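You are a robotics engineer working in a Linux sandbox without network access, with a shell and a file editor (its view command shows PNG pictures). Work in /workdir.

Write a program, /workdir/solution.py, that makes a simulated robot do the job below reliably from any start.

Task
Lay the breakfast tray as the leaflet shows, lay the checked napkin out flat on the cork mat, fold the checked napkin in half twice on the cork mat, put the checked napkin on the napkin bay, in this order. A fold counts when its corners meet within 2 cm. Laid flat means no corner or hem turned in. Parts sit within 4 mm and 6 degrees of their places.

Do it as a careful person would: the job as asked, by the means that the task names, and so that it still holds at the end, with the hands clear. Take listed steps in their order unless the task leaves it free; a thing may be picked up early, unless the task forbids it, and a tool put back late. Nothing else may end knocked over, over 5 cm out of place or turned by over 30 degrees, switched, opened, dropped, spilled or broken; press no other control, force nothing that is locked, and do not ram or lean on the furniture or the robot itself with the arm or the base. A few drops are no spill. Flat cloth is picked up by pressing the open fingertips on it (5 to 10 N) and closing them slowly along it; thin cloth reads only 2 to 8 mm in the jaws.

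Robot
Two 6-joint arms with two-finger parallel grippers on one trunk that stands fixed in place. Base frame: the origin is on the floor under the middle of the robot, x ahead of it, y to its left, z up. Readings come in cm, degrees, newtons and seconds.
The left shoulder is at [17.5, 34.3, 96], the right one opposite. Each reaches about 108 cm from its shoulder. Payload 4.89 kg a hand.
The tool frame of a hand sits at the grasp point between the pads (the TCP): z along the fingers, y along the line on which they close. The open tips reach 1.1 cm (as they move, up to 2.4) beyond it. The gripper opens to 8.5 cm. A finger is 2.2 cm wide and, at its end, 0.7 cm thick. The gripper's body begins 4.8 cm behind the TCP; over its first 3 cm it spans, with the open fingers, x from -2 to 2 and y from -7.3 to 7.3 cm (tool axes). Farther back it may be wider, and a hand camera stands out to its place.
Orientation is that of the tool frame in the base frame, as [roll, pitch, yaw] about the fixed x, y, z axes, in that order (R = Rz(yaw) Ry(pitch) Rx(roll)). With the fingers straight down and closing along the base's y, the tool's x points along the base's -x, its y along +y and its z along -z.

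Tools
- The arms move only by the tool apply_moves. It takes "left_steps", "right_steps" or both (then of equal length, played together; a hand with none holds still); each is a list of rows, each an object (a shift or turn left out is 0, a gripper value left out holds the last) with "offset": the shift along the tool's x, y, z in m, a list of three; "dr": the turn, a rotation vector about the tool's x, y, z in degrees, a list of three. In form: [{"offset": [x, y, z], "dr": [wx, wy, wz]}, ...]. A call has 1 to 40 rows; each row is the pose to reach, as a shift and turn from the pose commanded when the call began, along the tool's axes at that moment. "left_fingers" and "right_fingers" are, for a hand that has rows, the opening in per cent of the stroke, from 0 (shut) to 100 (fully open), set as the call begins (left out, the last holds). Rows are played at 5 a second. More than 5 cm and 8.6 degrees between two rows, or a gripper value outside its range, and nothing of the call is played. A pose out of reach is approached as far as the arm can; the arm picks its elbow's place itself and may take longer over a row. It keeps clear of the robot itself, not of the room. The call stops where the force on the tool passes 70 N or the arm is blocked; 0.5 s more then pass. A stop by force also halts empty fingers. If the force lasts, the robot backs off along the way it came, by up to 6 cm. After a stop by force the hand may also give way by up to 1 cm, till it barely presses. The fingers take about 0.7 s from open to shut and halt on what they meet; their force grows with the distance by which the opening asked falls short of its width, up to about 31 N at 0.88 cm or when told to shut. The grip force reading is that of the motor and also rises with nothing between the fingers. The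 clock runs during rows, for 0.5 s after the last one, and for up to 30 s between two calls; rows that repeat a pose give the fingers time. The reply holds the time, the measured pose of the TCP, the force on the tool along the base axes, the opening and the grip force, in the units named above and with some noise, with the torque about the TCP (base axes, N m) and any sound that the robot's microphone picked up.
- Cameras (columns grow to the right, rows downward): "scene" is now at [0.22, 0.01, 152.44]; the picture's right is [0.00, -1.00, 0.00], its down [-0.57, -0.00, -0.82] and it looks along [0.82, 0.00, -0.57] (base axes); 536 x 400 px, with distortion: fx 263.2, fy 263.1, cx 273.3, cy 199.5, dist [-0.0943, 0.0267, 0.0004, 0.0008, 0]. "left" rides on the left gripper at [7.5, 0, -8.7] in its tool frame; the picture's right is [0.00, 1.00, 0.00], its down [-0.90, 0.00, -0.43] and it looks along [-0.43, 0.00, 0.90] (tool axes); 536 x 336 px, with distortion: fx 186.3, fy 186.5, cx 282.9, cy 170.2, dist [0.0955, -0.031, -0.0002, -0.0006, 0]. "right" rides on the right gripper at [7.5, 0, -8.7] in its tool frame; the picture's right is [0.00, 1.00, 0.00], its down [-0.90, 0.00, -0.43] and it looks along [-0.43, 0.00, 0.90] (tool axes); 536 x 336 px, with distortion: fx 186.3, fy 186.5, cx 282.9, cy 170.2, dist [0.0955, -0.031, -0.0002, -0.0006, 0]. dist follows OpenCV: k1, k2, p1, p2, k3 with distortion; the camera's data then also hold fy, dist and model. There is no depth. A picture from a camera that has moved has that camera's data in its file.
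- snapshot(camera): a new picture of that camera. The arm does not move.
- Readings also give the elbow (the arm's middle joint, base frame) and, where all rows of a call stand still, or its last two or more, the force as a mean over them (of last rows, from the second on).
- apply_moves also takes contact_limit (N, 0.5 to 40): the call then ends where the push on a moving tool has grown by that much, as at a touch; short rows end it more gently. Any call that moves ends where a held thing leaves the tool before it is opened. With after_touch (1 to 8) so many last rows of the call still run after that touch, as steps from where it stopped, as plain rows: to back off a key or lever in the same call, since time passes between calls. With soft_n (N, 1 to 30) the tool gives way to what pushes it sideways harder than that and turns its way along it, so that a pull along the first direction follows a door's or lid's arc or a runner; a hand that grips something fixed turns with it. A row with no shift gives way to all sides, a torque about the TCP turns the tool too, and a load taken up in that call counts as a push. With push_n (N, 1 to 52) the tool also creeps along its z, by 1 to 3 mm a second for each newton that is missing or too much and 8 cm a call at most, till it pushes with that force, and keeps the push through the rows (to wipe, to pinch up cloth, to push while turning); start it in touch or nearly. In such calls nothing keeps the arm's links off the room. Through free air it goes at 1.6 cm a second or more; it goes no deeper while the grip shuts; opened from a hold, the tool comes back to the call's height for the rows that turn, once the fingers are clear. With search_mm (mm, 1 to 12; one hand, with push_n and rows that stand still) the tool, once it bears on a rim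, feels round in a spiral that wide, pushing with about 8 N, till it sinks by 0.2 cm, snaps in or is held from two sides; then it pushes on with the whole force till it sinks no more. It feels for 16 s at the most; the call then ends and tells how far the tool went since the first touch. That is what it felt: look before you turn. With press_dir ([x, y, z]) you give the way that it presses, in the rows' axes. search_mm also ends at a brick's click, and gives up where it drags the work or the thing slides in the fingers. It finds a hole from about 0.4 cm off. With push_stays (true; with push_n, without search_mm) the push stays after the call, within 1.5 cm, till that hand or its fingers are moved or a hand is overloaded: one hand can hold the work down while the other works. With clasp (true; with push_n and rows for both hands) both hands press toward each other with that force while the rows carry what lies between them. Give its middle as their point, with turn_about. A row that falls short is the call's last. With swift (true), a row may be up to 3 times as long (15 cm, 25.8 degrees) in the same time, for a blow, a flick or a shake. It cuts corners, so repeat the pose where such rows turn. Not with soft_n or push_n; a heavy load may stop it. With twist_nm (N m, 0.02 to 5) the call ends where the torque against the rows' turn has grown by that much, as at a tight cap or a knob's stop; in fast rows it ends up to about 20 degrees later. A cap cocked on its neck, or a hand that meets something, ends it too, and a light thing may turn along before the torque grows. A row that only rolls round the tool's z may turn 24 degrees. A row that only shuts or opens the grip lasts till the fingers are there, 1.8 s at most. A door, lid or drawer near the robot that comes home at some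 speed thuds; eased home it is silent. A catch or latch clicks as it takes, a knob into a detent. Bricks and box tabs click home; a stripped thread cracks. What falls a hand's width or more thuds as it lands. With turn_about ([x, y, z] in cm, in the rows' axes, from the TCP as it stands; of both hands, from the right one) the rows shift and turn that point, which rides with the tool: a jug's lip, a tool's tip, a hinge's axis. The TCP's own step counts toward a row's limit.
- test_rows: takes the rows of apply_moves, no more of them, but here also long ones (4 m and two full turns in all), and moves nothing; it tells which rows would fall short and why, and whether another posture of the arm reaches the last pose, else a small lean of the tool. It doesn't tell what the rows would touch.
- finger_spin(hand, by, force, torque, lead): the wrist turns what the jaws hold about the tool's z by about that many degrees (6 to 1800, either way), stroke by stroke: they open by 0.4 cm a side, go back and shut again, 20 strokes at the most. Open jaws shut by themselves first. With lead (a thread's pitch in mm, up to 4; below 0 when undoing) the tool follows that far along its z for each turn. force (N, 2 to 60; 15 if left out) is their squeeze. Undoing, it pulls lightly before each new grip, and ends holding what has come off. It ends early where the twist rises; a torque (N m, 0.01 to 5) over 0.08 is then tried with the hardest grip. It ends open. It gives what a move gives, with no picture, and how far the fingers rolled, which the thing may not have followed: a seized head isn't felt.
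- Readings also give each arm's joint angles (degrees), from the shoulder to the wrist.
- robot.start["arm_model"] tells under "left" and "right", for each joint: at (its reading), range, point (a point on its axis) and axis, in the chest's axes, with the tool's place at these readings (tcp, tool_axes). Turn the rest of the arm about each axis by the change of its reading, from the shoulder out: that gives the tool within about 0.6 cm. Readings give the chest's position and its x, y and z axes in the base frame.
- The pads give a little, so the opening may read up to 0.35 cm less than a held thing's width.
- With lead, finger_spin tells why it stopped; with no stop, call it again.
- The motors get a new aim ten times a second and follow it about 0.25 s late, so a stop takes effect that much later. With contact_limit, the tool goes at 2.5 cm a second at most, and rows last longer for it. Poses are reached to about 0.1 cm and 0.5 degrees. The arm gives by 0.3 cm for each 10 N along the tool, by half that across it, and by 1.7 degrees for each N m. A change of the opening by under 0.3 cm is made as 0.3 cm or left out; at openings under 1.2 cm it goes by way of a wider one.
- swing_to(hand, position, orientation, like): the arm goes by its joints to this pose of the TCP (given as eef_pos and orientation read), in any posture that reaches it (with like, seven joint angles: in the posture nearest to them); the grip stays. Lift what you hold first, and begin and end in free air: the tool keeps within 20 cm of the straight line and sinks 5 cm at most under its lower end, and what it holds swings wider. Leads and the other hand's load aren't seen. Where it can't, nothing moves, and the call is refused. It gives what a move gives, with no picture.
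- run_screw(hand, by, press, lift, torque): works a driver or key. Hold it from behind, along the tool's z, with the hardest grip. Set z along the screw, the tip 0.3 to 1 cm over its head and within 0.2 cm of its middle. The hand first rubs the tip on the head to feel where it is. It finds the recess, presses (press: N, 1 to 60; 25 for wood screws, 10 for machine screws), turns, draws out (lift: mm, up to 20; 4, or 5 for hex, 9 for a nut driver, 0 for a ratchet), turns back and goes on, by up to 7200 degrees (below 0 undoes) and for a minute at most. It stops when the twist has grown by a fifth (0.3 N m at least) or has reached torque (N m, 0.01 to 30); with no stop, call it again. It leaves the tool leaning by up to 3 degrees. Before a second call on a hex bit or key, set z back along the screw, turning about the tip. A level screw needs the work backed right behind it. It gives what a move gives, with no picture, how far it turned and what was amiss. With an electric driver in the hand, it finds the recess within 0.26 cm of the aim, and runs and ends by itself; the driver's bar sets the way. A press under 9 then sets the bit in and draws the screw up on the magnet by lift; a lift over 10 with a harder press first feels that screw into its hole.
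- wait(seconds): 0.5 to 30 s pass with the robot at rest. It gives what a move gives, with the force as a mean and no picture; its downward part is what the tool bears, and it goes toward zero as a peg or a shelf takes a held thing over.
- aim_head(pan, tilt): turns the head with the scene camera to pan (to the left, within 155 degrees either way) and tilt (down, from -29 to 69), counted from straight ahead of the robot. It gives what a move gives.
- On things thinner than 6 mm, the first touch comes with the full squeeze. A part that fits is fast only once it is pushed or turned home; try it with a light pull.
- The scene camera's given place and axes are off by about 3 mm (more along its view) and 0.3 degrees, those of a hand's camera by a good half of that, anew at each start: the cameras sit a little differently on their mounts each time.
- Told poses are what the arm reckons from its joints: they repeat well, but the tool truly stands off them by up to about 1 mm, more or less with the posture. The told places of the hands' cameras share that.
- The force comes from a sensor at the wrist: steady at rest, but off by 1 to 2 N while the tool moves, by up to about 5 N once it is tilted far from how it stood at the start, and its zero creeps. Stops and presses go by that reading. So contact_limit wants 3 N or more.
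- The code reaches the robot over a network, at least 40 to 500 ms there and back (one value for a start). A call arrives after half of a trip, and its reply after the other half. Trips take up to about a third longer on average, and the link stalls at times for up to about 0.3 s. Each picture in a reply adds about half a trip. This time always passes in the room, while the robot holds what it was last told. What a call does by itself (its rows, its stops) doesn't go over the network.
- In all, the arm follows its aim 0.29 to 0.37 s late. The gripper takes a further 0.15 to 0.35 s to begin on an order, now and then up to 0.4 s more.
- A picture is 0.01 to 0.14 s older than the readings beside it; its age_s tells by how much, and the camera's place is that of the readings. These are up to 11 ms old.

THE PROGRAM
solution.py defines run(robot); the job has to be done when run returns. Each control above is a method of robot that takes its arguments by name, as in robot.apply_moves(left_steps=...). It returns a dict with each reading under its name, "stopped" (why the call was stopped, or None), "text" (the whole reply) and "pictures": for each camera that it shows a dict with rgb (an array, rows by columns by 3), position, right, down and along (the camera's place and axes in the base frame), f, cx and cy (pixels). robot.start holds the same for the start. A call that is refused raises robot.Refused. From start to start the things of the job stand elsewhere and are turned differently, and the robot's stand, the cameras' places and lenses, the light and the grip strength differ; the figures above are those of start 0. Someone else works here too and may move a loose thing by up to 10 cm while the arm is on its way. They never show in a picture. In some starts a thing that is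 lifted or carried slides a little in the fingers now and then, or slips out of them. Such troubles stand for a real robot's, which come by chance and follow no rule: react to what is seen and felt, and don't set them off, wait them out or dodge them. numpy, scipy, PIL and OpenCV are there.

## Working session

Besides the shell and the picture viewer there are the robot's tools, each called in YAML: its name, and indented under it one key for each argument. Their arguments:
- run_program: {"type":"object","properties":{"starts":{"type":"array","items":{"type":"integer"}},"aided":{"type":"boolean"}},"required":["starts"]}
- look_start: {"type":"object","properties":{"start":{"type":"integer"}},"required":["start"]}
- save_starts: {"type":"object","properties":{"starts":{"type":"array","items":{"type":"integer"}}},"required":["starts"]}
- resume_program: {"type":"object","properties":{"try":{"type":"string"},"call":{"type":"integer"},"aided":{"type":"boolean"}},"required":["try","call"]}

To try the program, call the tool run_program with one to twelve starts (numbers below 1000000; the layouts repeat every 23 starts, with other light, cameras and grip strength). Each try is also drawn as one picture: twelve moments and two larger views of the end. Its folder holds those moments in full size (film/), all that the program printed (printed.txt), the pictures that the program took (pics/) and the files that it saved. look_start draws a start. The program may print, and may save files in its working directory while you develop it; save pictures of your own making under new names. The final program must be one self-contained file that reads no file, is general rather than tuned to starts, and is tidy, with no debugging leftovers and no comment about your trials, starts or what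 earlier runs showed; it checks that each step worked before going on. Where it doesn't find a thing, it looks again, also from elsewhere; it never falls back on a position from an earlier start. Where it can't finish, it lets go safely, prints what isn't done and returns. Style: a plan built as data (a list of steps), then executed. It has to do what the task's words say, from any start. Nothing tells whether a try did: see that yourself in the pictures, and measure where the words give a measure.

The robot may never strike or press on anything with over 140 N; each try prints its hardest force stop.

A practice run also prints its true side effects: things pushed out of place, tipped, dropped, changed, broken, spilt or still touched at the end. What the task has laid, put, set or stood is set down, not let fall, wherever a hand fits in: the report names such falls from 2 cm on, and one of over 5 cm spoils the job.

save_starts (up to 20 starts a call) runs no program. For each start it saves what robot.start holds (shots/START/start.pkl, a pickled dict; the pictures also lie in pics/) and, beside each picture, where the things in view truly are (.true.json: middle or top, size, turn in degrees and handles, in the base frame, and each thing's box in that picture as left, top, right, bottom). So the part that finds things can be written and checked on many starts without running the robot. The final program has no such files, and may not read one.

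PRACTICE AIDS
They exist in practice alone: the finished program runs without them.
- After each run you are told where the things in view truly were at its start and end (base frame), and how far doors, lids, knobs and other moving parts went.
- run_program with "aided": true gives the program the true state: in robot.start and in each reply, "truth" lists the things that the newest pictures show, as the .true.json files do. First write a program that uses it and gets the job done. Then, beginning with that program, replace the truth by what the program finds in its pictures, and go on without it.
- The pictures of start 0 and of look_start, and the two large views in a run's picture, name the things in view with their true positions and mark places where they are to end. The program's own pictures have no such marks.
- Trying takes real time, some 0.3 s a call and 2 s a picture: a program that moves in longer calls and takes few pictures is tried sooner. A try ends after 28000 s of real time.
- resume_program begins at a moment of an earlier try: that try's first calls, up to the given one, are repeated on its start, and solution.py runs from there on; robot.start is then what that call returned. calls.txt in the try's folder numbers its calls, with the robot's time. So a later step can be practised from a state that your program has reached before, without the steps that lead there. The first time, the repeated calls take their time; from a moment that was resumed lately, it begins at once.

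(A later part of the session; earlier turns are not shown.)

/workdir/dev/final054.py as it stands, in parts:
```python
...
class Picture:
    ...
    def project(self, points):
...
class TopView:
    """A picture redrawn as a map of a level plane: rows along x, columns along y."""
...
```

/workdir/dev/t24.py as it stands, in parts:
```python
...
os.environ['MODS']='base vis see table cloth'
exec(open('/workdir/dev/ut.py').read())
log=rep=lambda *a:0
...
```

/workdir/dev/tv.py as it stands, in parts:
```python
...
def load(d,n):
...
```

View /tmp/a.png

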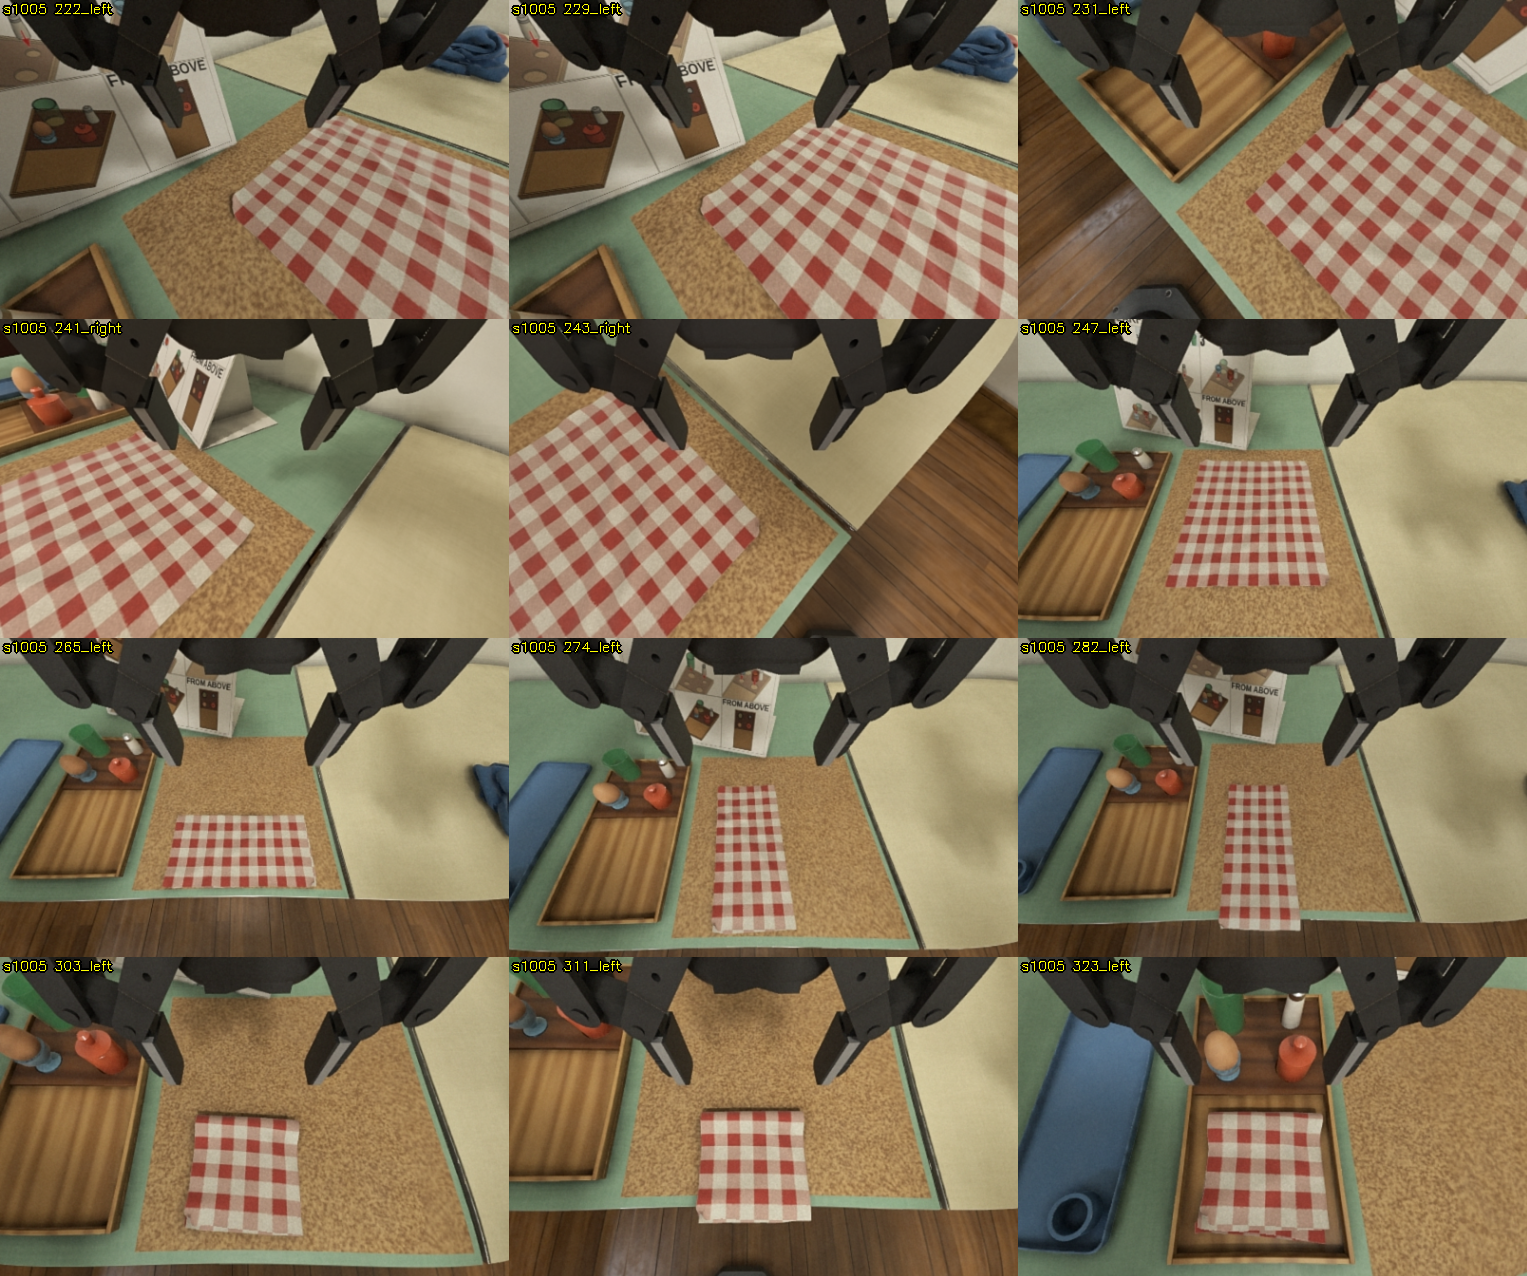

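```bash
cd /workdir/dev; cat > /tmp/z.py <<'E'
import sys; sys.path.insert(0,'/workdir/dev')
from tv import *
ims=[]
for s,n,c,z in [(1005,'265',(67,-20),74.3),(1005,'274',(65,8),74.3),(1005,'303',(68,7),74.6),(1005,'311',(62,3),74.6),(1005,'323',(70,34),75.2),(1000,'574',(68,7),74.6),(1000,'582',(62,3),74.6),(1000,'594',(70,30),75.2)]:
    pic,_=load(f'054_start{s}',n)
    v=S.TopView(pic,np.array(c),6,z,12/380); px=pic.project(np.dstack([v.xy,np.full(v.xy.shape[:2],z)])).astype(np.float32)
    rgb=cv2.remap(pic.rgb,px[...,0],px[...,1],cv2.INTER_CUBIC)
    im=np.ascontiguousarray(rgb[:380,:380][::-1,::-1,::-1]); cv2.putText(im,f'{s} {n}',(3,13),0,0.5,(0,255,255),1); ims.append(im)
cv2.imwrite('/tmp/a.png',np.vstack([np.hstack(ims[:4]),np.hstack(ims[4:])]))
E
python3 /tmp/z.py; cat rel.py; cat cb.py; cat fl.py
```

```text
"""rel.py run starts...: corners relative to their mean at the tagged lines"""
import sys,re,json,numpy as np
for s in sys.argv[2:]:
    out=[]
    for l in open(f'/workdir/runs/{sys.argv[1]}_start{s}/log.txt'):
        m=re.match(r'\[\S+ c(\d+)\] (variant.*|DONE lay the napkin|STRIP|SQUARE|END|IRONED)',l)
        if not m: continue
        if m.group(2).startswith('variant'): out.append(m.group(2)[8:]); continue
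        c=np.array(json.loads(re.findall(r'\[\[.*\]\]',l)[-1])); tag=m.group(2)
        f=lambda v:','.join(f'{x:.1f}' for x in v)
        if tag.startswith('DONE'): out.append(f'FLAT c{m.group(1)} z '+f(c[np.argsort(c[:,0]),2]-74))
        elif tag=='STRIP':
            c=c[np.argsort(c[:,1])]; out.append('STRIP '+' '.join(f(c[k,:2]-c[k+1,:2])+' z'+f(c[k:k+2,2]-74) for k in (0,2)))
        else:
            d=c[:,None]-c[None]; out.append(f'\n   {tag} {np.linalg.norm(d[...,:2],axis=-1).max():.1f}/{np.linalg.norm(d,axis=-1).max():.1f} '+' | '.join(f(x) for x in c-np.r_[c.mean(0)[:2],c[:,2].min()]))
    print(s,*out)
import sys,re,json,glob,numpy as np
def C(l): return np.array(json.loads(re.findall(r'\[\[.*\]\]',l)[-1]))
for d in sorted(sum([glob.glob(f'/workdir/runs/{r}_start*') for r in sys.argv[1:]],[])):
    L=[l for l in open(d+'/log.txt').read().split('\n') if re.search(r'\] (corner|combed)',l)]
    for i,l in enumerate(L):
        if 'combed' in l and i+1<len(L):
            a,b,c=C(L[i-1]),C(l),C(L[i+1])
            print(d[-12:].replace('start',''),re.search(r'corner \d \[[^\]]*\]',L[i-1]).group(0),re.search(r': (. \[[^\]]*\])',l).group(1),re.search(r'F\[[^\]]*\]',l).group(0),f"moved {np.linalg.norm(np.median(b-a,0)[:2]):.1f} {np.linalg.norm(np.median(c-b,0)[:2]):.1f}",re.search(r'corner \d (\[[^\]]*\]|None)',L[i+1]).group(0))
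import sys,re,json,glob,numpy as np
from scipy import optimize
def C(l): return np.array(json.loads(re.findall(r'\[\[.*\]\]',l)[-1]))
for d in sorted(sum([glob.glob(f'/workdir/runs/{r}_start*') for r in sys.argv[1:]],[])):
    L=open(d+'/log.txt').read().split('\n')
    for i,l in enumerate(L):
        if 'DONE lay the napkin' in l:
            c=C(l); m=c.mean(0); a=np.degrees(np.arctan2(c[:,1]-m[1],c[:,0]-m[0]))%360; c=c[np.argsort(a)]
            g=float(re.search(r'3d \S+ \d+ (\S+)',next(x for x in L[i:] if 'SEE' in x)).group(1)) if any('SEE' in x for x in L[i:]) else 0
            U=np.array([[np.cos(np.radians(g+k)),np.sin(np.radians(g+k))] for k in (45,135,225,315)])
            r=optimize.least_squares(lambda p:(c[:,:2]-p-22.06*U).ravel(),m[:2],loss='cauchy',f_scale=0.3)
            off=c[:,:2]-r.x-22.06*U
            last={}
            for x in L[:i]:
                mm=re.search(r'corner (\d) \[([\d.-]+),',x)
                if mm: last[int(mm.group(1))]=mm.group(2)
            print(d[-12:].replace('start',''),l.split()[-1],' | '.join(f"in {-off[k]@U[k]:4.1f} side {off[k]@[-U[k][1],U[k][0]]:4.1f} z{c[k,2]-74:.1f} seen {last.get(k):4s}" for k in range(4)))
```

View /tmp/a.png

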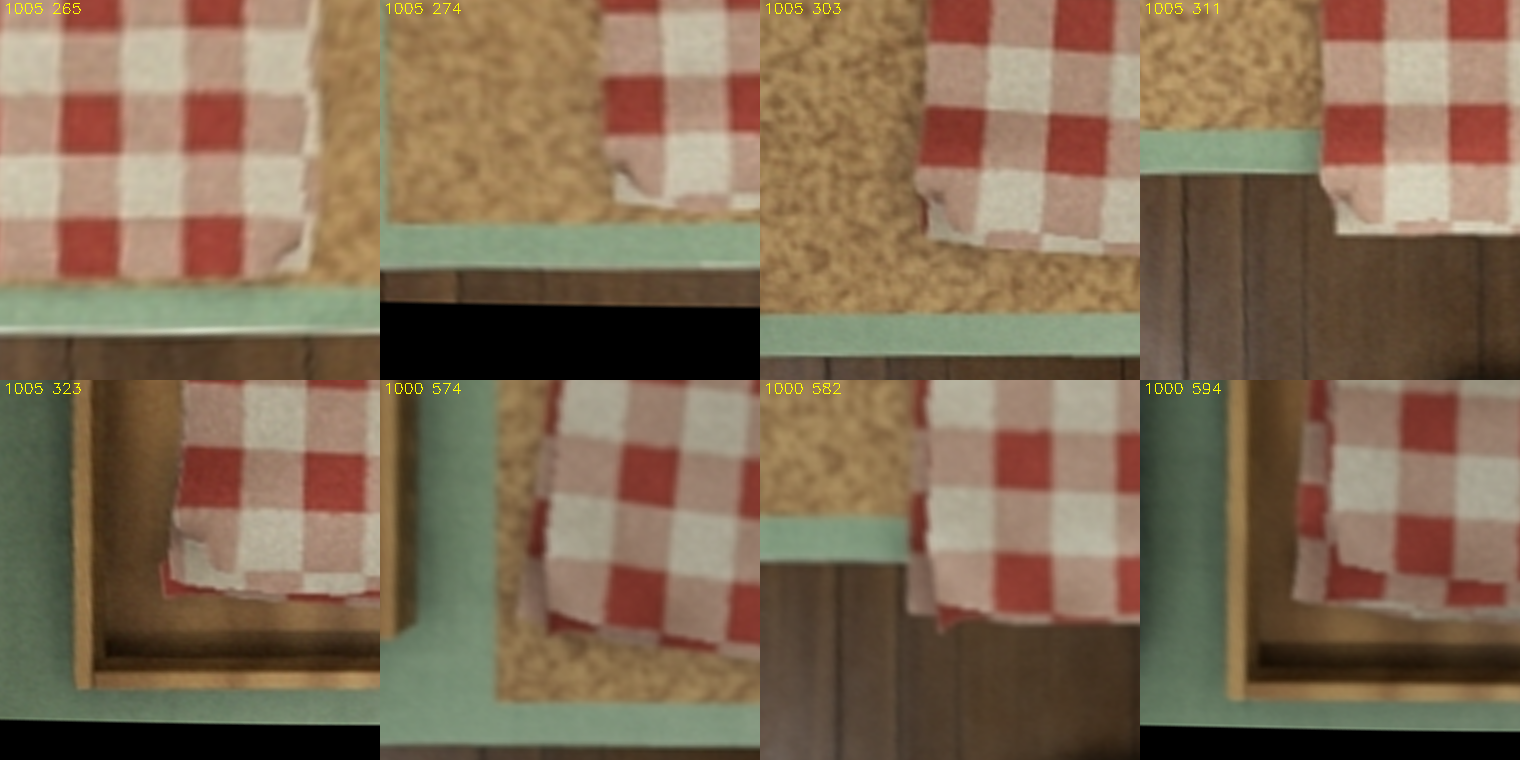

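```bash
cd /workdir/dev; python3 tv.py /tmp/a.png 6 256 054_start1000 83 -10 25 184 204 232 251 260 268 277 285 298 307 320 328 340 342 354 391 418 437 457 476 503 521 529 546; python3 tv.py /tmp/b.png 6 256 054_start1010 85 -17 25 173 201 204 215 217 219 227 234 236 240 243 246 252 271 274 284 301 320; grep -n "" ../runs/054_start1000/calls.txt | sed -n 236,300p | cut -d: -f2 | tr '\n' ';'
```

```text
236 470.4 s apply_moves;237 472.2 s apply_moves;238 473.7 s apply_moves;239 475.1 s apply_moves;240 476.3 s apply_moves;241 477.3 s apply_moves;242 479.4 s apply_moves;243 479.6 s snapshot;244 483.7 s apply_moves;245 487.0 s apply_moves;246 491.0 s apply_moves;247 493.4 s apply_moves;248 494.8 s apply_moves;249 497.1 s apply_moves;250 500.2 s apply_moves;251 502.4 s apply_moves;252 503.9 s apply_moves;253 507.5 s apply_moves;254 511.3 s apply_moves;255 511.4 s snapshot;256 514.1 s apply_moves;257 515.9 s apply_moves;258 517.5 s apply_moves;259 518.7 s apply_moves;260 519.8 s apply_moves;261 520.8 s apply_moves;262 523.0 s apply_moves;263 523.1 s snapshot;264 527.2 s apply_moves;265 530.6 s apply_moves;266 534.6 s apply_moves;267 537.2 s apply_moves;268 538.6 s apply_moves;269 540.9 s apply_moves;270 543.9 s apply_moves;271 545.9 s apply_moves;272 547.5 s apply_moves;273 551.0 s apply_moves;274 554.8 s apply_moves;275 554.9 s snapshot;276 557.6 s apply_moves;277 559.4 s apply_moves;278 561.0 s apply_moves;279 562.1 s apply_moves;280 563.3 s apply_moves;281 564.3 s apply_moves;282 566.4 s apply_moves;283 566.6 s snapshot;284 570.6 s apply_moves;285 574.0 s apply_moves;286 577.9 s apply_moves;287 580.3 s apply_moves;288 581.7 s apply_moves;289 584.1 s apply_moves;290 587.0 s apply_moves;291 589.0 s apply_moves;292 590.7 s apply_moves;293 594.5 s apply_moves;294 594.6 s snapshot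;295 597.7 s apply_moves;296 597.8 s snapshot;297 600.6 s apply_moves;298 602.0 s apply_moves;299 602.1 s snapshot;300 604.0 s apply_moves;
```

View /tmp/a.png

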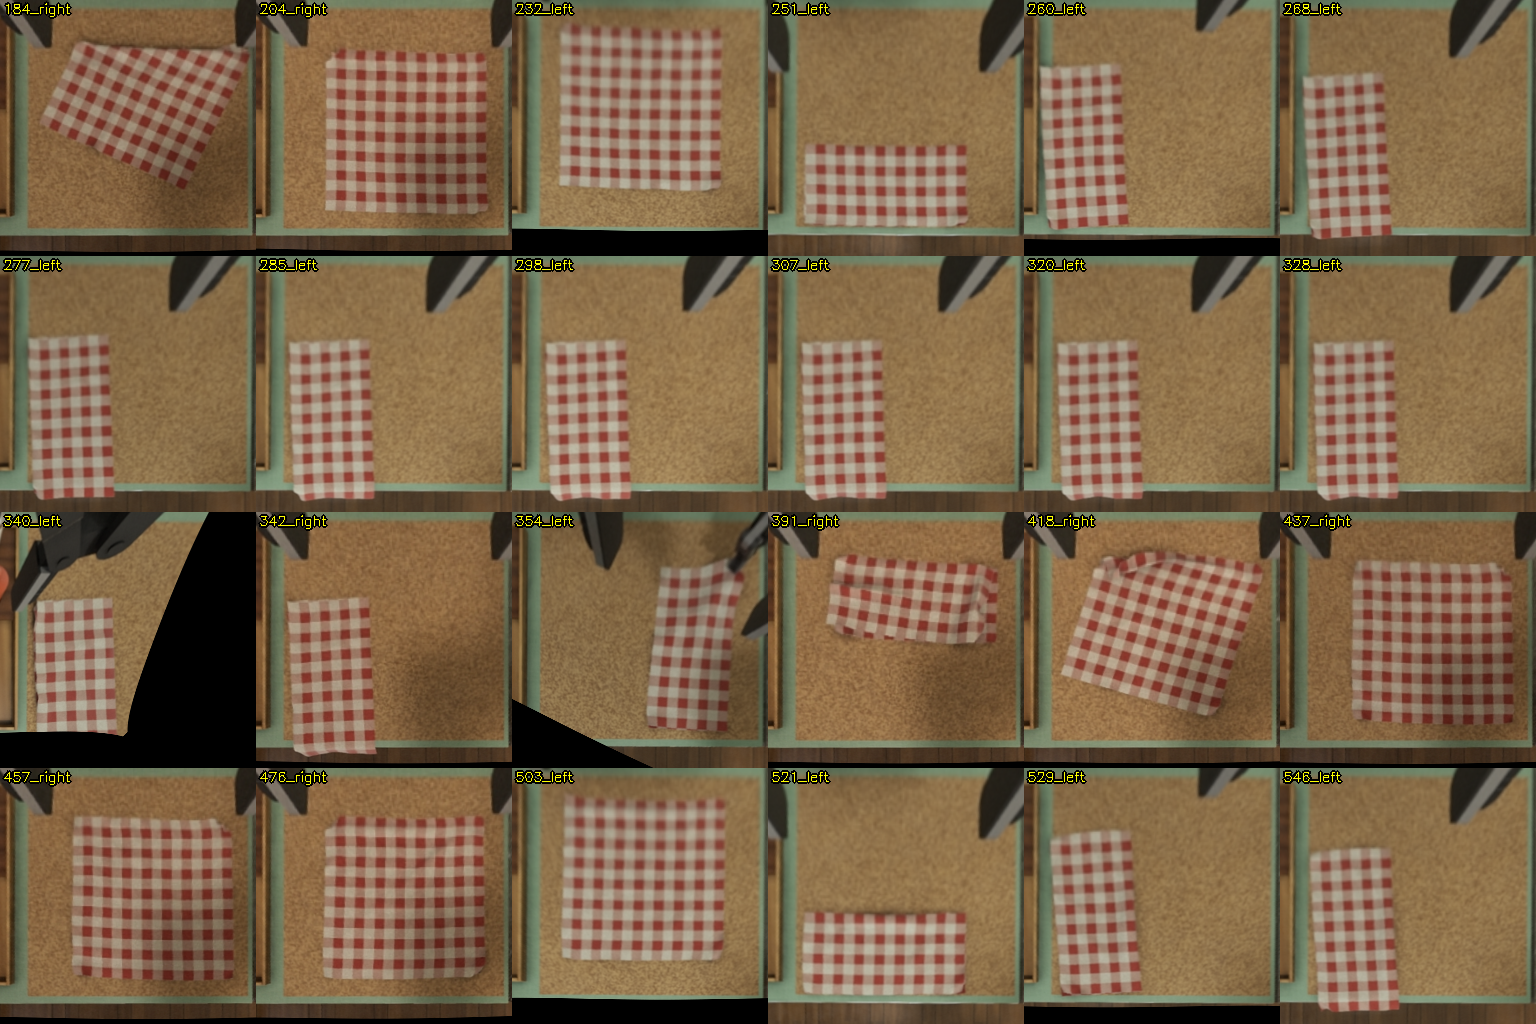

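View /tmp/b.png

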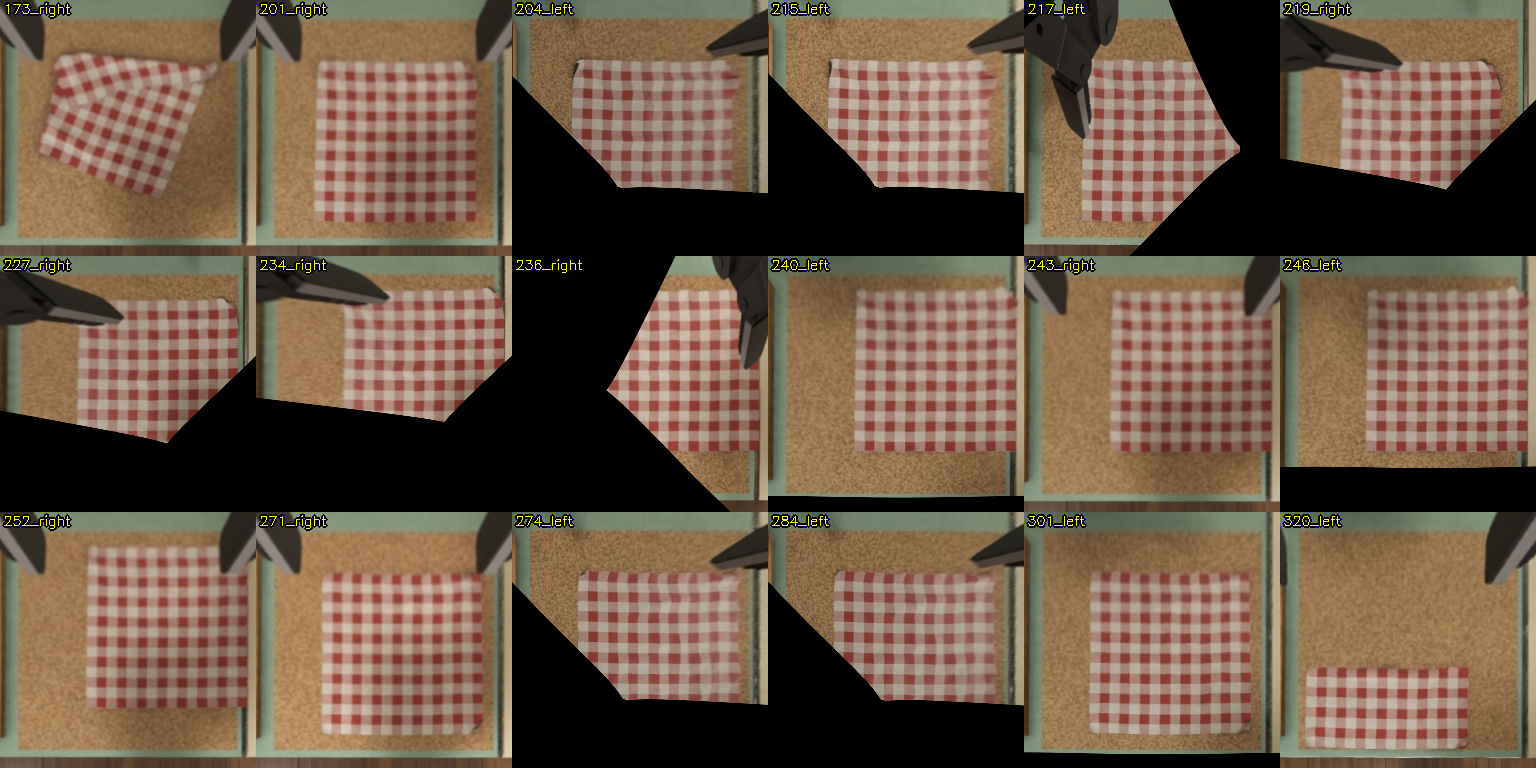

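```bash
cd /workdir/dev; python3 cb.py 051 052 | cut -c1-170; grep -h "hem\b\|take_hem\|scoop\|SCOOP" ../runs/052_start*/log.txt | cut -c1-220 | head -5; grep -n "rep(\|log(\|shots(" fold.py cloth.py tray.py plan.py | cut -c1-170
```

```text
051_276 corner 0 [1.39, 0.32, 0.28] l [98.1,6.0,77.0,-46.8,18.5,-7.0] F[-1.2,-0.8,0.0] moved 0.0 0.0 corner 0 [1.03, 0.35, 0.35]
051_276 corner 3 [1.47, 0.38, 0.37] r [97.3,-24.7,76.7,44.3,7.5,-2.8] F[-0.4,0.8,-0.3] moved 0.0 0.0 corner 3 [0.83, 0.29, 0.37]
051_277 corner 0 [1.46, 0.29, 0.36] l [98.6,1.5,77.1,-44.6,25.7,-10.8] F[-0.6,1.0,0.4] moved 0.0 0.0 corner 0 [0.95, 0.33, 0.39]
051_277 corner 3 [1.31, 0.27, 0.4] r [99.2,-29.0,76.7,46.3,8.0,1.4] F[0.5,0.4,0.0] moved 0.0 0.0 corner 3 [0.3, 0.25, 0.38]
051_278 corner 0 [0.87, 0.64, 0.62] l [98.4,7.2,77.0,-45.8,18.9,-7.1] F[0.0,-0.1,1.0] moved 0.0 0.0 corner 0 [0.88, 0.65, 0.63]
051_278 corner 3 [1.17, 0.32, 0.54] r [97.7,-23.3,76.8,45.0,7.8,-2.7] F[-0.4,-0.5,-0.4] moved 0.0 0.0 corner 3 [0.93, 0.32, 0.43]
051_279 corner 0 [1.82, 0.66, 0.23] r [99.8,-5.0,76.9,-45.9,25.8,10.3] F[-1.4,0.4,-0.8] moved 0.0 0.0 corner 0 [1.11, 0.63, 0.11]
051_279 corner 3 [1.13, 0.46, 0.62] r [99.0,-35.1,76.8,43.9,6.9,-3.5] F[-1.4,0.5,-1.1] moved 0.0 0.0 corner 3 [0.92, 0.41, 0.61]
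051_280 corner 3 [1.08, 0.28, 0.41] r [97.0,-31.4,76.8,41.7,3.6,-2.0] F[-0.3,0.9,-1.3] moved 0.0 0.0 corner 3 [0.72, 0.34, 0.46]
051_281 corner 3 [1.18, 0.5, 0.4] r [98.0,-25.6,76.7,45.4,7.7,-2.6] F[0.0,-0.3,-0.3] moved 0.0 0.0 corner 3 [1.08, 0.57, 0.44]
051_281 corner 2 [1.86, 0.33, 0.39] r [66.5,-25.6,76.7,-44.5,0.0,-0.1] F[0.2,0.1,-0.2] moved 0.7 0.0 corner 2 [1.69, 0.24, 0.34]
051_281 corner 2 [1.69, 0.24, 0.34] r [65.9,-26.0,76.7,-44.4,0.0,0.0] F[0.2,-0.3,-0.1] moved 0.0 0.0 corner 2 [1.7, 0.5, 0.78]
051_281 corner 0 [1.27, 0.29, 0.17] l [98.7,6.1,77.0,-43.5,22.3,-8.9] F[0.6,-1.3,-1.1] moved 0.0 0.0 corner 0 [0.86, 0.24, 0.12]
051_281 corner 3 [3.37, 1.53, 1.52] r [99.6,-24.4,76.9,47.6,11.5,2.0] F[0.2,0.1,-0.3] moved 0.5 0.0 corner 3 [1.66, 0.29, 0.46]
051_281 corner 3 [1.66, 0.29, 0.46] r [100.2,-24.8,76.9,47.6,14.7,-5.8] F[-0.1,-0.8,0.2] moved 0.0 0.0 corner 3 [1.6, 0.29, 0.5]
051_282 corner 0 [1.14, 0.4, 0.23] l [102.7,1.9,76.9,-45.3,40.7,-17.1] F[-0.1,-2.6,0.8] moved 0.0 0.0 corner 0 [1.06, 0.37, 0.23]
051_282 corner 3 [1.44, 0.37, 0.3] r [103.7,-28.9,77.1,45.3,19.9,2.3] F[0.4,-0.4,0.6] moved 0.0 0.0 corner 3 [1.09, 0.36, 0.29]
051_282 corner 0 [1.0, 0.56, 0.41] l [103.2,1.3,77.0,132.6,44.4,-18.5] F[0.4,-2.5,0.3] moved 0.0 0.0 corner 0 [0.95, 0.51, 0.38]
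051_282 corner 1 [1.38, 0.36, 0.28] l [73.0,2.0,76.8,43.2,0.2,0.1] F[0.0,0.2,0.0] moved 0.0 0.0 corner 1 [1.07, 0.45, 0.25]
051_282 corner 3 [2.53, 0.43, 1.01] r [103.7,-29.6,77.1,43.0,19.9,2.2] F[0.5,-0.6,0.9] moved 1.6 4.1 corner 3 [1.63, 1.25, 0.78]
051_282 corner 3 [1.63, 1.25, 0.78] r [107.0,-34.0,77.1,43.0,31.9,2.1] F[1.2,-1.7,2.2] moved 1.7 3.9 corner 3 [1.45, 1.34, 0.67]
051_283 corner 0 [1.36, 0.24, 0.38] r [96.7,-4.4,77.0,-45.1,18.3,7.7] F[0.1,-1.0,-0.3] moved 0.0 0.0 corner 0 [1.23, 0.24, 0.36]
051_283 corner 0 [1.23, 0.24, 0.36] r [96.7,-4.4,77.0,-44.9,18.1,7.8] F[1.0,-0.6,1.1] moved 0.0 0.0 corner 0 [1.19, 0.22, 0.36]
051_284 corner 0 [0.95, 0.41, 0.66] l [98.1,0.8,77.0,-44.4,25.4,-10.9] F[-0.3,1.1,-1.5] moved 0.0 0.0 corner 0 [0.64, 0.32, 0.59]
051_284 corner 3 [1.42, 0.35, 0.36] r [97.9,-30.3,76.8,44.9,7.1,-3.3] F[-0.1,-1.2,-0.1] moved 0.0 0.0 corner 3 [0.9, 0.35, 0.37]
051_284 corner 0 [1.47, 0.31, 0.63] l [98.5,0.8,77.0,-45.9,25.5,-11.6] F[-0.3,1.4,-1.5] moved 1.8 4.2 corner 0 [0.74, 0.28, 0.19]
051_284 corner 3 [1.35, 0.22, 0.4] r [102.6,-26.3,77.1,44.3,19.8,3.2] F[-0.2,-1.1,-1.3] moved 0.0 0.0 corner 3 [0.97, 0.2, 0.38]
051_285 corner 3 [1.9, 0.21, 0.52] r [98.4,-25.2,76.8,37.8,7.9,1.3] F[0.6,0.3,-0.3] moved 0.0 0.0 corner 3 [1.54, 0.23, 0.49]
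051_285 corner 3 [1.54, 0.23, 0.49] r [98.5,-25.1,76.8,37.9,7.7,1.5] F[1.2,0.9,-1.0] moved 0.0 0.0 corner 3 [1.26, 0.21, 0.5]
051_285 corner 3 [1.26, 0.21, 0.5] r [98.5,-25.1,76.8,37.5,8.2,1.2] F[0.6,0.1,-1.4] moved 0.0 0.0 corner 3 [1.23, 0.23, 0.51]
051_286 corner 3 [1.08, 0.37, 0.54] r [98.4,-25.3,76.8,44.9,7.8,1.4] F[0.5,0.6,0.5] moved 0.0 0.0 corner 3 [1.05, 0.4, 0.58]
051_287 corner 0 [1.21, 0.47, 0.27] l [97.7,0.8,77.1,-46.2,25.4,-11.7] F[-0.4,-0.3,0.6] moved 0.0 0.0 corner 0 [0.96, 0.44, 0.22]
051_287 corner 0 [1.94, 0.36, 0.98] l [98.9,1.3,77.0,-47.9,25.7,-11.2] F[-0.7,-0.7,0.7] moved 3.7 2.3 corner 0 [1.08, 0.41, 0.15]
052_288 corner 0 [1.17, 0.41, 0.2] l [99.6,0.8,77.0,-47.7,29.2,-13.0] F[-0.1,-0.6,-0.6] moved 0.0 0.0 corner 0 [0.47, 0.42, 0.25]
052_288 corner 1 [2.03, 0.24, 0.43] r [68.4,1.8,76.7,42.1,-0.1,0.3] F[0.2,0.4,-0.4] moved 0.0 0.0 corner 1 [1.35, 0.25, 0.45]
052_288 corner 1 [1.35, 0.25, 0.45] r [68.4,1.7,76.7,42.4,0.4,0.1] F[0.5,-0.2,-0.5] moved 0.0 0.0 corner 1 [1.15, 0.26, 0.43]
052_288 corner 1 [1.15, 0.26, 0.43] r [68.4,1.8,76.7,42.5,-0.4,-0.2] F[0.1,0.2,-0.6] moved 0.0 0.0 corner 1 [1.23, 0.24, 0.41]
052_288 corner 3 [1.55, 0.44, 0.29] r [98.4,-30.5,76.7,43.1,7.4,-2.9] F[0.1,0.4,-0.7] moved 2.3 0.0 corner 3 [0.79, 0.35, 0.23]
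052_289 corner 0 [1.94, 0.39, 0.33] l [98.8,10.3,77.0,-46.9,18.9,-6.5] F[-0.1,0.0,0.0] moved 1.6 4.1 corner 0 [0.5, 0.49, 0.2]
052_289 corner 3 [0.91, 0.38, 0.45] r [102.2,-16.7,77.1,43.8,22.9,6.4] F[0.4,0.2,0.4] moved 0.0 0.0 corner 3 [0.92, 0.36, 0.49]
052_290 corner 0 [1.21, 0.49, 0.27] l [98.4,6.2,77.0,-46.4,15.1,-18.8] F[-1.1,-0.5,-2.3] moved 0.0 0.0 corner 0 [0.68, 0.39, 0.24]
052_290 corner 3 [0.94, 0.32, 0.42] r [97.8,-24.8,76.8,44.1,7.5,-2.4] F[-0.8,0.7,-0.5] moved 0.0 0.0 corner 3 [0.87, 0.31, 0.41]
052_290 corner 2 [1.36, 0.3, 0.42] r [66.4,-24.6,76.7,-46.1,-0.1,0.0] F[-0.3,0.5,0.0] moved 3.7 0.0 corner 2 [1.97, 0.97, 0.45]
052_290 corner 2 [1.97, 0.97, 0.45] r [63.6,-27.2,76.8,-46.2,0.4,0.2] F[0.0,0.1,-0.6] moved 0.0 0.0 corner 2 [2.02, 0.97, 0.46]
052_290 corner 3 [2.73, 0.56, 1.73] r [98.1,-25.9,76.8,42.3,7.4,-3.2] F[-1.1,0.5,0.1] moved 0.2 0.0 corner 3 [1.18, 0.34, 0.29]
052_290 corner 3 [1.18, 0.34, 0.29] r [98.4,-26.1,76.8,42.6,7.6,1.7] F[-0.4,0.2,-0.3] moved 3.4 0.8 corner 3 [1.71, 1.4, 0.29]
052_290 corner 0 [1.42, 0.46, 0.2] l [98.3,6.2,76.9,-46.0,14.9,-18.6] F[-1.3,-0.6,-2.5] moved 0.0 0.0 corner 0 [0.64, 0.51, 0.19]
052_290 corner 3 [0.95, 0.37, 0.48] r [98.3,-24.4,76.8,44.2,7.6,1.5] F[-1.2,0.7,0.0] moved 0.0 0.0 corner 3 [0.84, 0.38, 0.51]
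052_291 corner 0 [1.61, 0.44, 0.43] l [102.8,1.5,76.9,134.8,44.2,-18.9] F[-0.9,-0.8,-2.2] moved 0.0 0.0 corner 0 [1.08, 0.38, 0.47]
052_291 corner 1 [1.99, 0.42, 0.97] l [72.5,0.4,76.8,45.3,-0.0,0.0] F[0.1,-0.5,0.1] moved 2.1 2.3 corner 1 [1.29, 0.37, 0.37]
052_291 corner 1 [1.29, 0.37, 0.37] r [69.1,3.5,76.8,44.7,0.4,0.4] F[0.3,-0.3,0.0] moved 2.2 1.8 corner 1 [0.42, 0.27, 1.35]
052_291 corner 0 [1.86, 0.48, 0.51] l [102.9,1.6,76.8,136.0,44.0,-18.0] F[-1.0,-0.8,-2.1] moved 0.0 0.0 corner 0 [1.47, 0.44, 0.46]
052_291 corner 0 [1.47, 0.44, 0.46] l [103.0,1.7,76.9,135.8,44.5,-18.6] F[-1.3,-0.6,-1.6] moved 0.0 0.0 corner 0 [1.46, 0.41, 0.47]
052_291 corner 1 [1.77, 0.42, 0.63] l [73.0,0.3,76.6,44.9,0.3,-0.4] F[0.4,-0.4,0.0] moved 3.5 1.4 corner 1 [1.73, 0.41, 0.23]
052_291 corner 1 [1.73, 0.41, 0.23] r [69.0,3.8,76.7,44.7,0.0,0.3] F[0.2,0.4,-0.8] moved 3.7 1.3 corner 1 [0.88, 0.34, 1.79]
052_292 corner 0 [1.2, 0.33, 0.4] l [97.6,5.2,76.9,-45.6,14.7,-18.8] F[-1.4,0.3,0.7] moved 0.7 0.0 corner 0 [0.71, 0.27, 0.31]
052_292 corner 2 [1.31, 0.33, 0.28] r [66.2,-25.7,76.8,-45.2,0.1,0.4] F[-0.6,0.3,1.5] moved 0.0 0.0 corner 2 [0.97, 0.34, 0.28]
052_293 corner 0 [0.98, 0.56, 0.41] l [98.8,6.0,77.0,-46.8,22.4,-8.7] F[-0.2,1.1,-0.3] moved 0.0 0.0 corner 0 [0.99, 0.5, 0.41]
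052_293 corner 3 [1.91, 0.24, 0.51] r [98.1,-25.0,76.8,44.1,7.4,-2.4] F[-0.3,0.0,0.3] moved 0.0 0.0 corner 3 [1.28, 0.24, 0.49]
052_293 corner 3 [1.28, 0.24, 0.49] r [98.0,-25.1,76.7,44.3,7.6,-2.8] F[-0.9,0.4,0.0] moved 0.5 0.0 corner 3 [1.27, 0.19, 0.46]
052_293 corner 0 [1.69, 0.37, 0.43] l [98.9,5.8,77.1,-47.5,22.5,-8.9] F[-0.2,0.3,0.4] moved 1.5 0.9 corner 0 [0.62, 0.26, 0.26]
052_293 corner 3 [1.0, 0.11, 0.33] r [100.3,-23.4,76.8,43.9,14.8,-5.1] F[-1.1,0.0,0.5] moved 0.0 0.0 corner 3 [0.77, 0.13, 0.26]
052_294 corner 0 [1.14, 0.43, 0.35] l [97.7,15.5,76.9,-42.7,11.6,-3.3] F[-0.4,0.0,-0.4] moved 0.0 0.0 corner 0 [0.9, 0.43, 0.28]
052_294 corner 3 [1.0, 0.24, 0.58] r [99.4,-15.0,77.0,48.6,15.5,4.2] F[-0.3,-0.6,0.6] moved 0.0 0.0 corner 3 [0.95, 0.22, 0.52]
052_295 corner 0 [1.33, 0.38, 0.38] r [98.4,-4.5,76.9,-44.9,22.5,9.4] F[-0.6,0.0,-0.5] moved 0.0 0.0 corner 0 [1.06, 0.47, 0.36]
052_295 corner 3 [1.03, 0.16, 0.38] r [98.2,-35.1,76.8,43.8,7.3,-3.7] F[-0.4,0.4,-0.3] moved 0.0 0.0 corner 3 [0.86, 0.17, 0.3]
052_296 corner 0 [1.16, 0.51, 0.29] l [98.7,5.3,77.0,-47.5,22.1,-8.6] F[-1.3,-0.8,-0.3] moved 0.0 0.0 corner 0 [0.89, 0.51, 0.34]
052_296 corner 3 [1.87, 0.4, 0.65] r [98.1,-25.5,76.8,43.0,7.4,-2.9] F[-0.7,0.3,0.8] moved 0.0 0.0 corner 3 [1.19, 0.39, 0.61]
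052_296 corner 3 [1.19, 0.39, 0.61] r [98.1,-25.5,76.8,43.4,7.7,-2.8] F[-0.7,0.6,0.2] moved 0.0 0.0 corner 3 [1.08, 0.42, 0.6]
052_297 corner 0 [0.89, 0.47, 0.25] r [99.6,-5.4,77.0,-47.3,25.8,10.6] F[0.3,-0.1,0.1] moved 0.0 0.0 corner 0 [0.54, 0.45, 0.26]
052_297 corner 3 [2.06, 0.33, 0.81] r [97.9,-36.2,76.7,43.2,3.8,-1.8] F[1.0,1.0,0.3] moved 0.1 0.0 corner 3 [1.2, 0.38, 0.4]
052_297 corner 3 [1.2, 0.38, 0.4] r [98.1,-36.2,76.7,42.9,4.0,0.6] F[0.6,1.1,0.1] moved 0.8 0.0 corner 3 [1.29, 0.33, 0.42]
052_297 corner 0 [1.26, 0.46, 0.23] l [98.6,-3.2,77.0,-45.4,32.4,-15.8] F[0.5,1.7,0.4] moved 0.0 0.0 corner 0 [0.82, 0.44, 0.23]
052_297 corner 3 [1.55, 0.71, 0.74] r [99.6,-35.0,76.8,46.4,7.8,0.4] F[1.2,1.1,0.0] moved 0.0 0.0 corner 3 [0.97, 0.54, 0.63]
052_297 corner 2 [1.22, 0.43, 0.31] r [68.5,-35.3,76.8,-42.0,0.1,0.2] F[1.2,1.3,0.5] moved 0.0 0.0 corner 2 [0.98, 0.28, 0.33]
052_298 corner 0 [1.22, 0.39, 0.4] l [97.8,10.2,77.0,-42.6,15.1,-4.9] F[-1.3,0.0,-0.4] moved 0.0 0.0 corner 0 [0.71, 0.4, 0.36]
052_298 corner 3 [1.07, 0.17, 0.32] r [99.0,-20.3,76.8,48.0,11.8,2.6] F[0.5,0.3,0.0] moved 0.0 0.0 corner 3 [0.48, 0.17, 0.3]
052_299 corner 0 [1.37, 0.36, 0.37] l [98.4,5.6,77.0,-47.7,22.3,-8.8] F[1.0,-0.8,0.7] moved 1.3 1.8 corner 0 [0.48, 0.34, 0.26]
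[566.7 c274] hem [3.96, -0.59] 2.0 31.03
[578.8 c282] hem [-0.01, -0.01] 0.2 31.03
[590.4 c285] scooped: l [60.0,6.0,76.6,-100.1,78.6,-16.9] F[0.6,-1.1,-0.7] g4.59/0.1 | r [59.9,-6.0,76.6,99.9,78.4,16.6] F[1.6,0.9,1.4] g4.59/0.0 [[91.3,8.0,74.3],[90.4,7.4,75.4],[60.4,7.6,75.5],[61.3,7.0,73.9]] 0.52
[623.9 c303] hem [6.0, 4.66] -3.4 15.65
[635.2 c311] hem [-0.04, -0.0] -0.3 15.65
fold.py:82:        rep(f"at face {self.table.edge:.2f} {bool(touched)}", [])
fold.py:95:                rep(f"SEE {misfit(self.body)} {view.area:.0f} {view.grain():.1f} {excess.round(1)} {quad.short.round(1)} {quad.tips[1].round(1)} {quad.tips[2].
fold.py:112:                log("line", spot, shift)
fold.py:133:        rep("laid")
fold.py:155:        rep("STRIP", [])
fold.py:169:            log("hem", hem - goal, way, depth)
fold.py:183:        rep("scooped", hands)
fold.py:186:        shots("taken", hands)
fold.py:220:        rep(f"B {left.round(2)} {right.round(2)} depth {depth:.2f}", [])
fold.py:223:        rep("laid")
fold.py:230:        rep("SQUARE", [])
fold.py:245:        rep(f"END {misfit(self.body)} {view.area:.0f} {quad and quad.sides.round(1)} {quad and (quad.middle - self.table.on_tray(BAY)).round(1)}", [])
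cloth.py:57:            rep(f"survey {view.area:.0f}", [])
cloth.py:84:        rep("pushed", list(poses))
cloth.py:86:        rep('shut', list(poses))
cloth.py:88:        rep("pinched", list(poses))
cloth.py:99:        rep("let go", list(hands))
cloth.py:150:                log("aim", h, corner.tip, corner.score, [(c.tip.round(2).tolist(), round(c.score, 2)) for c in near])
cloth.py:181:        rep("taut")
cloth.py:192:        rep(f"laid {width:.1f}")
cloth.py:208:        rep("drawn out", ["right"])
cloth.py:226:        log("shoulder", tip, inward)
cloth.py:252:            log("drawn", view.area, reach.max(), "WPR"[first.kind], first.score, len(free), len(neighbours), length(tip - held), [("WPR"[c.kind], c.tip.round
cloth.py:305:        rep(f"combed {depth:.1f}", [hand])
cloth.py:323:                rep(f"corner {k} {flaws and [round(float(f[0]), 2) for f in flaws]} {flaws and flaws[0][1].round(1)}", [])
cloth.py:364:            log("quad", *((quad.tips, quad.sides, quad.short) if quad else ()))
cloth.py:384:                log("TROUBLE", str(trouble))
tray.py:66:        log("boards", tray, mat)
tray.py:107:        log("mount", body.mount_error["left"][:3], np.degrees(body.mount_error["left"][3:]), len(sightings), "rms", np.std(fit.fun[:-9]) * 0.05, "tray", table
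tray.py:130:            log("  stock", part.name, _, stance)
tray.py:167:        log("  grips", take[1], take[0], put[1], put[0])
tray.py:187:                log("  hover", part.name, score, seen)
tray.py:204:        log("  between", score, seen - stance)
tray.py:208:        rep("gripped", ["left"])
tray.py:235:        log("  way", way[::4, :3].ravel())
tray.py:237:        rep("carried", ["left"])
tray.py:246:        rep(f"touched {body.at('left')[2] - put[2]:.2f}", ["left"])
tray.py:269:        log("  sits", part.name, score, stances[part] - seat, self.body.T.get(part.name, {}).get("centre"), self.body.T.get(part.name, {}).get("tilt"))
plan.py:39:        log("TROUBLE", what, str(mishap) if isinstance(mishap, Trouble) else traceback.format_exc())
plan.py:53:            rep(f"DONE {step.what}", [])
```

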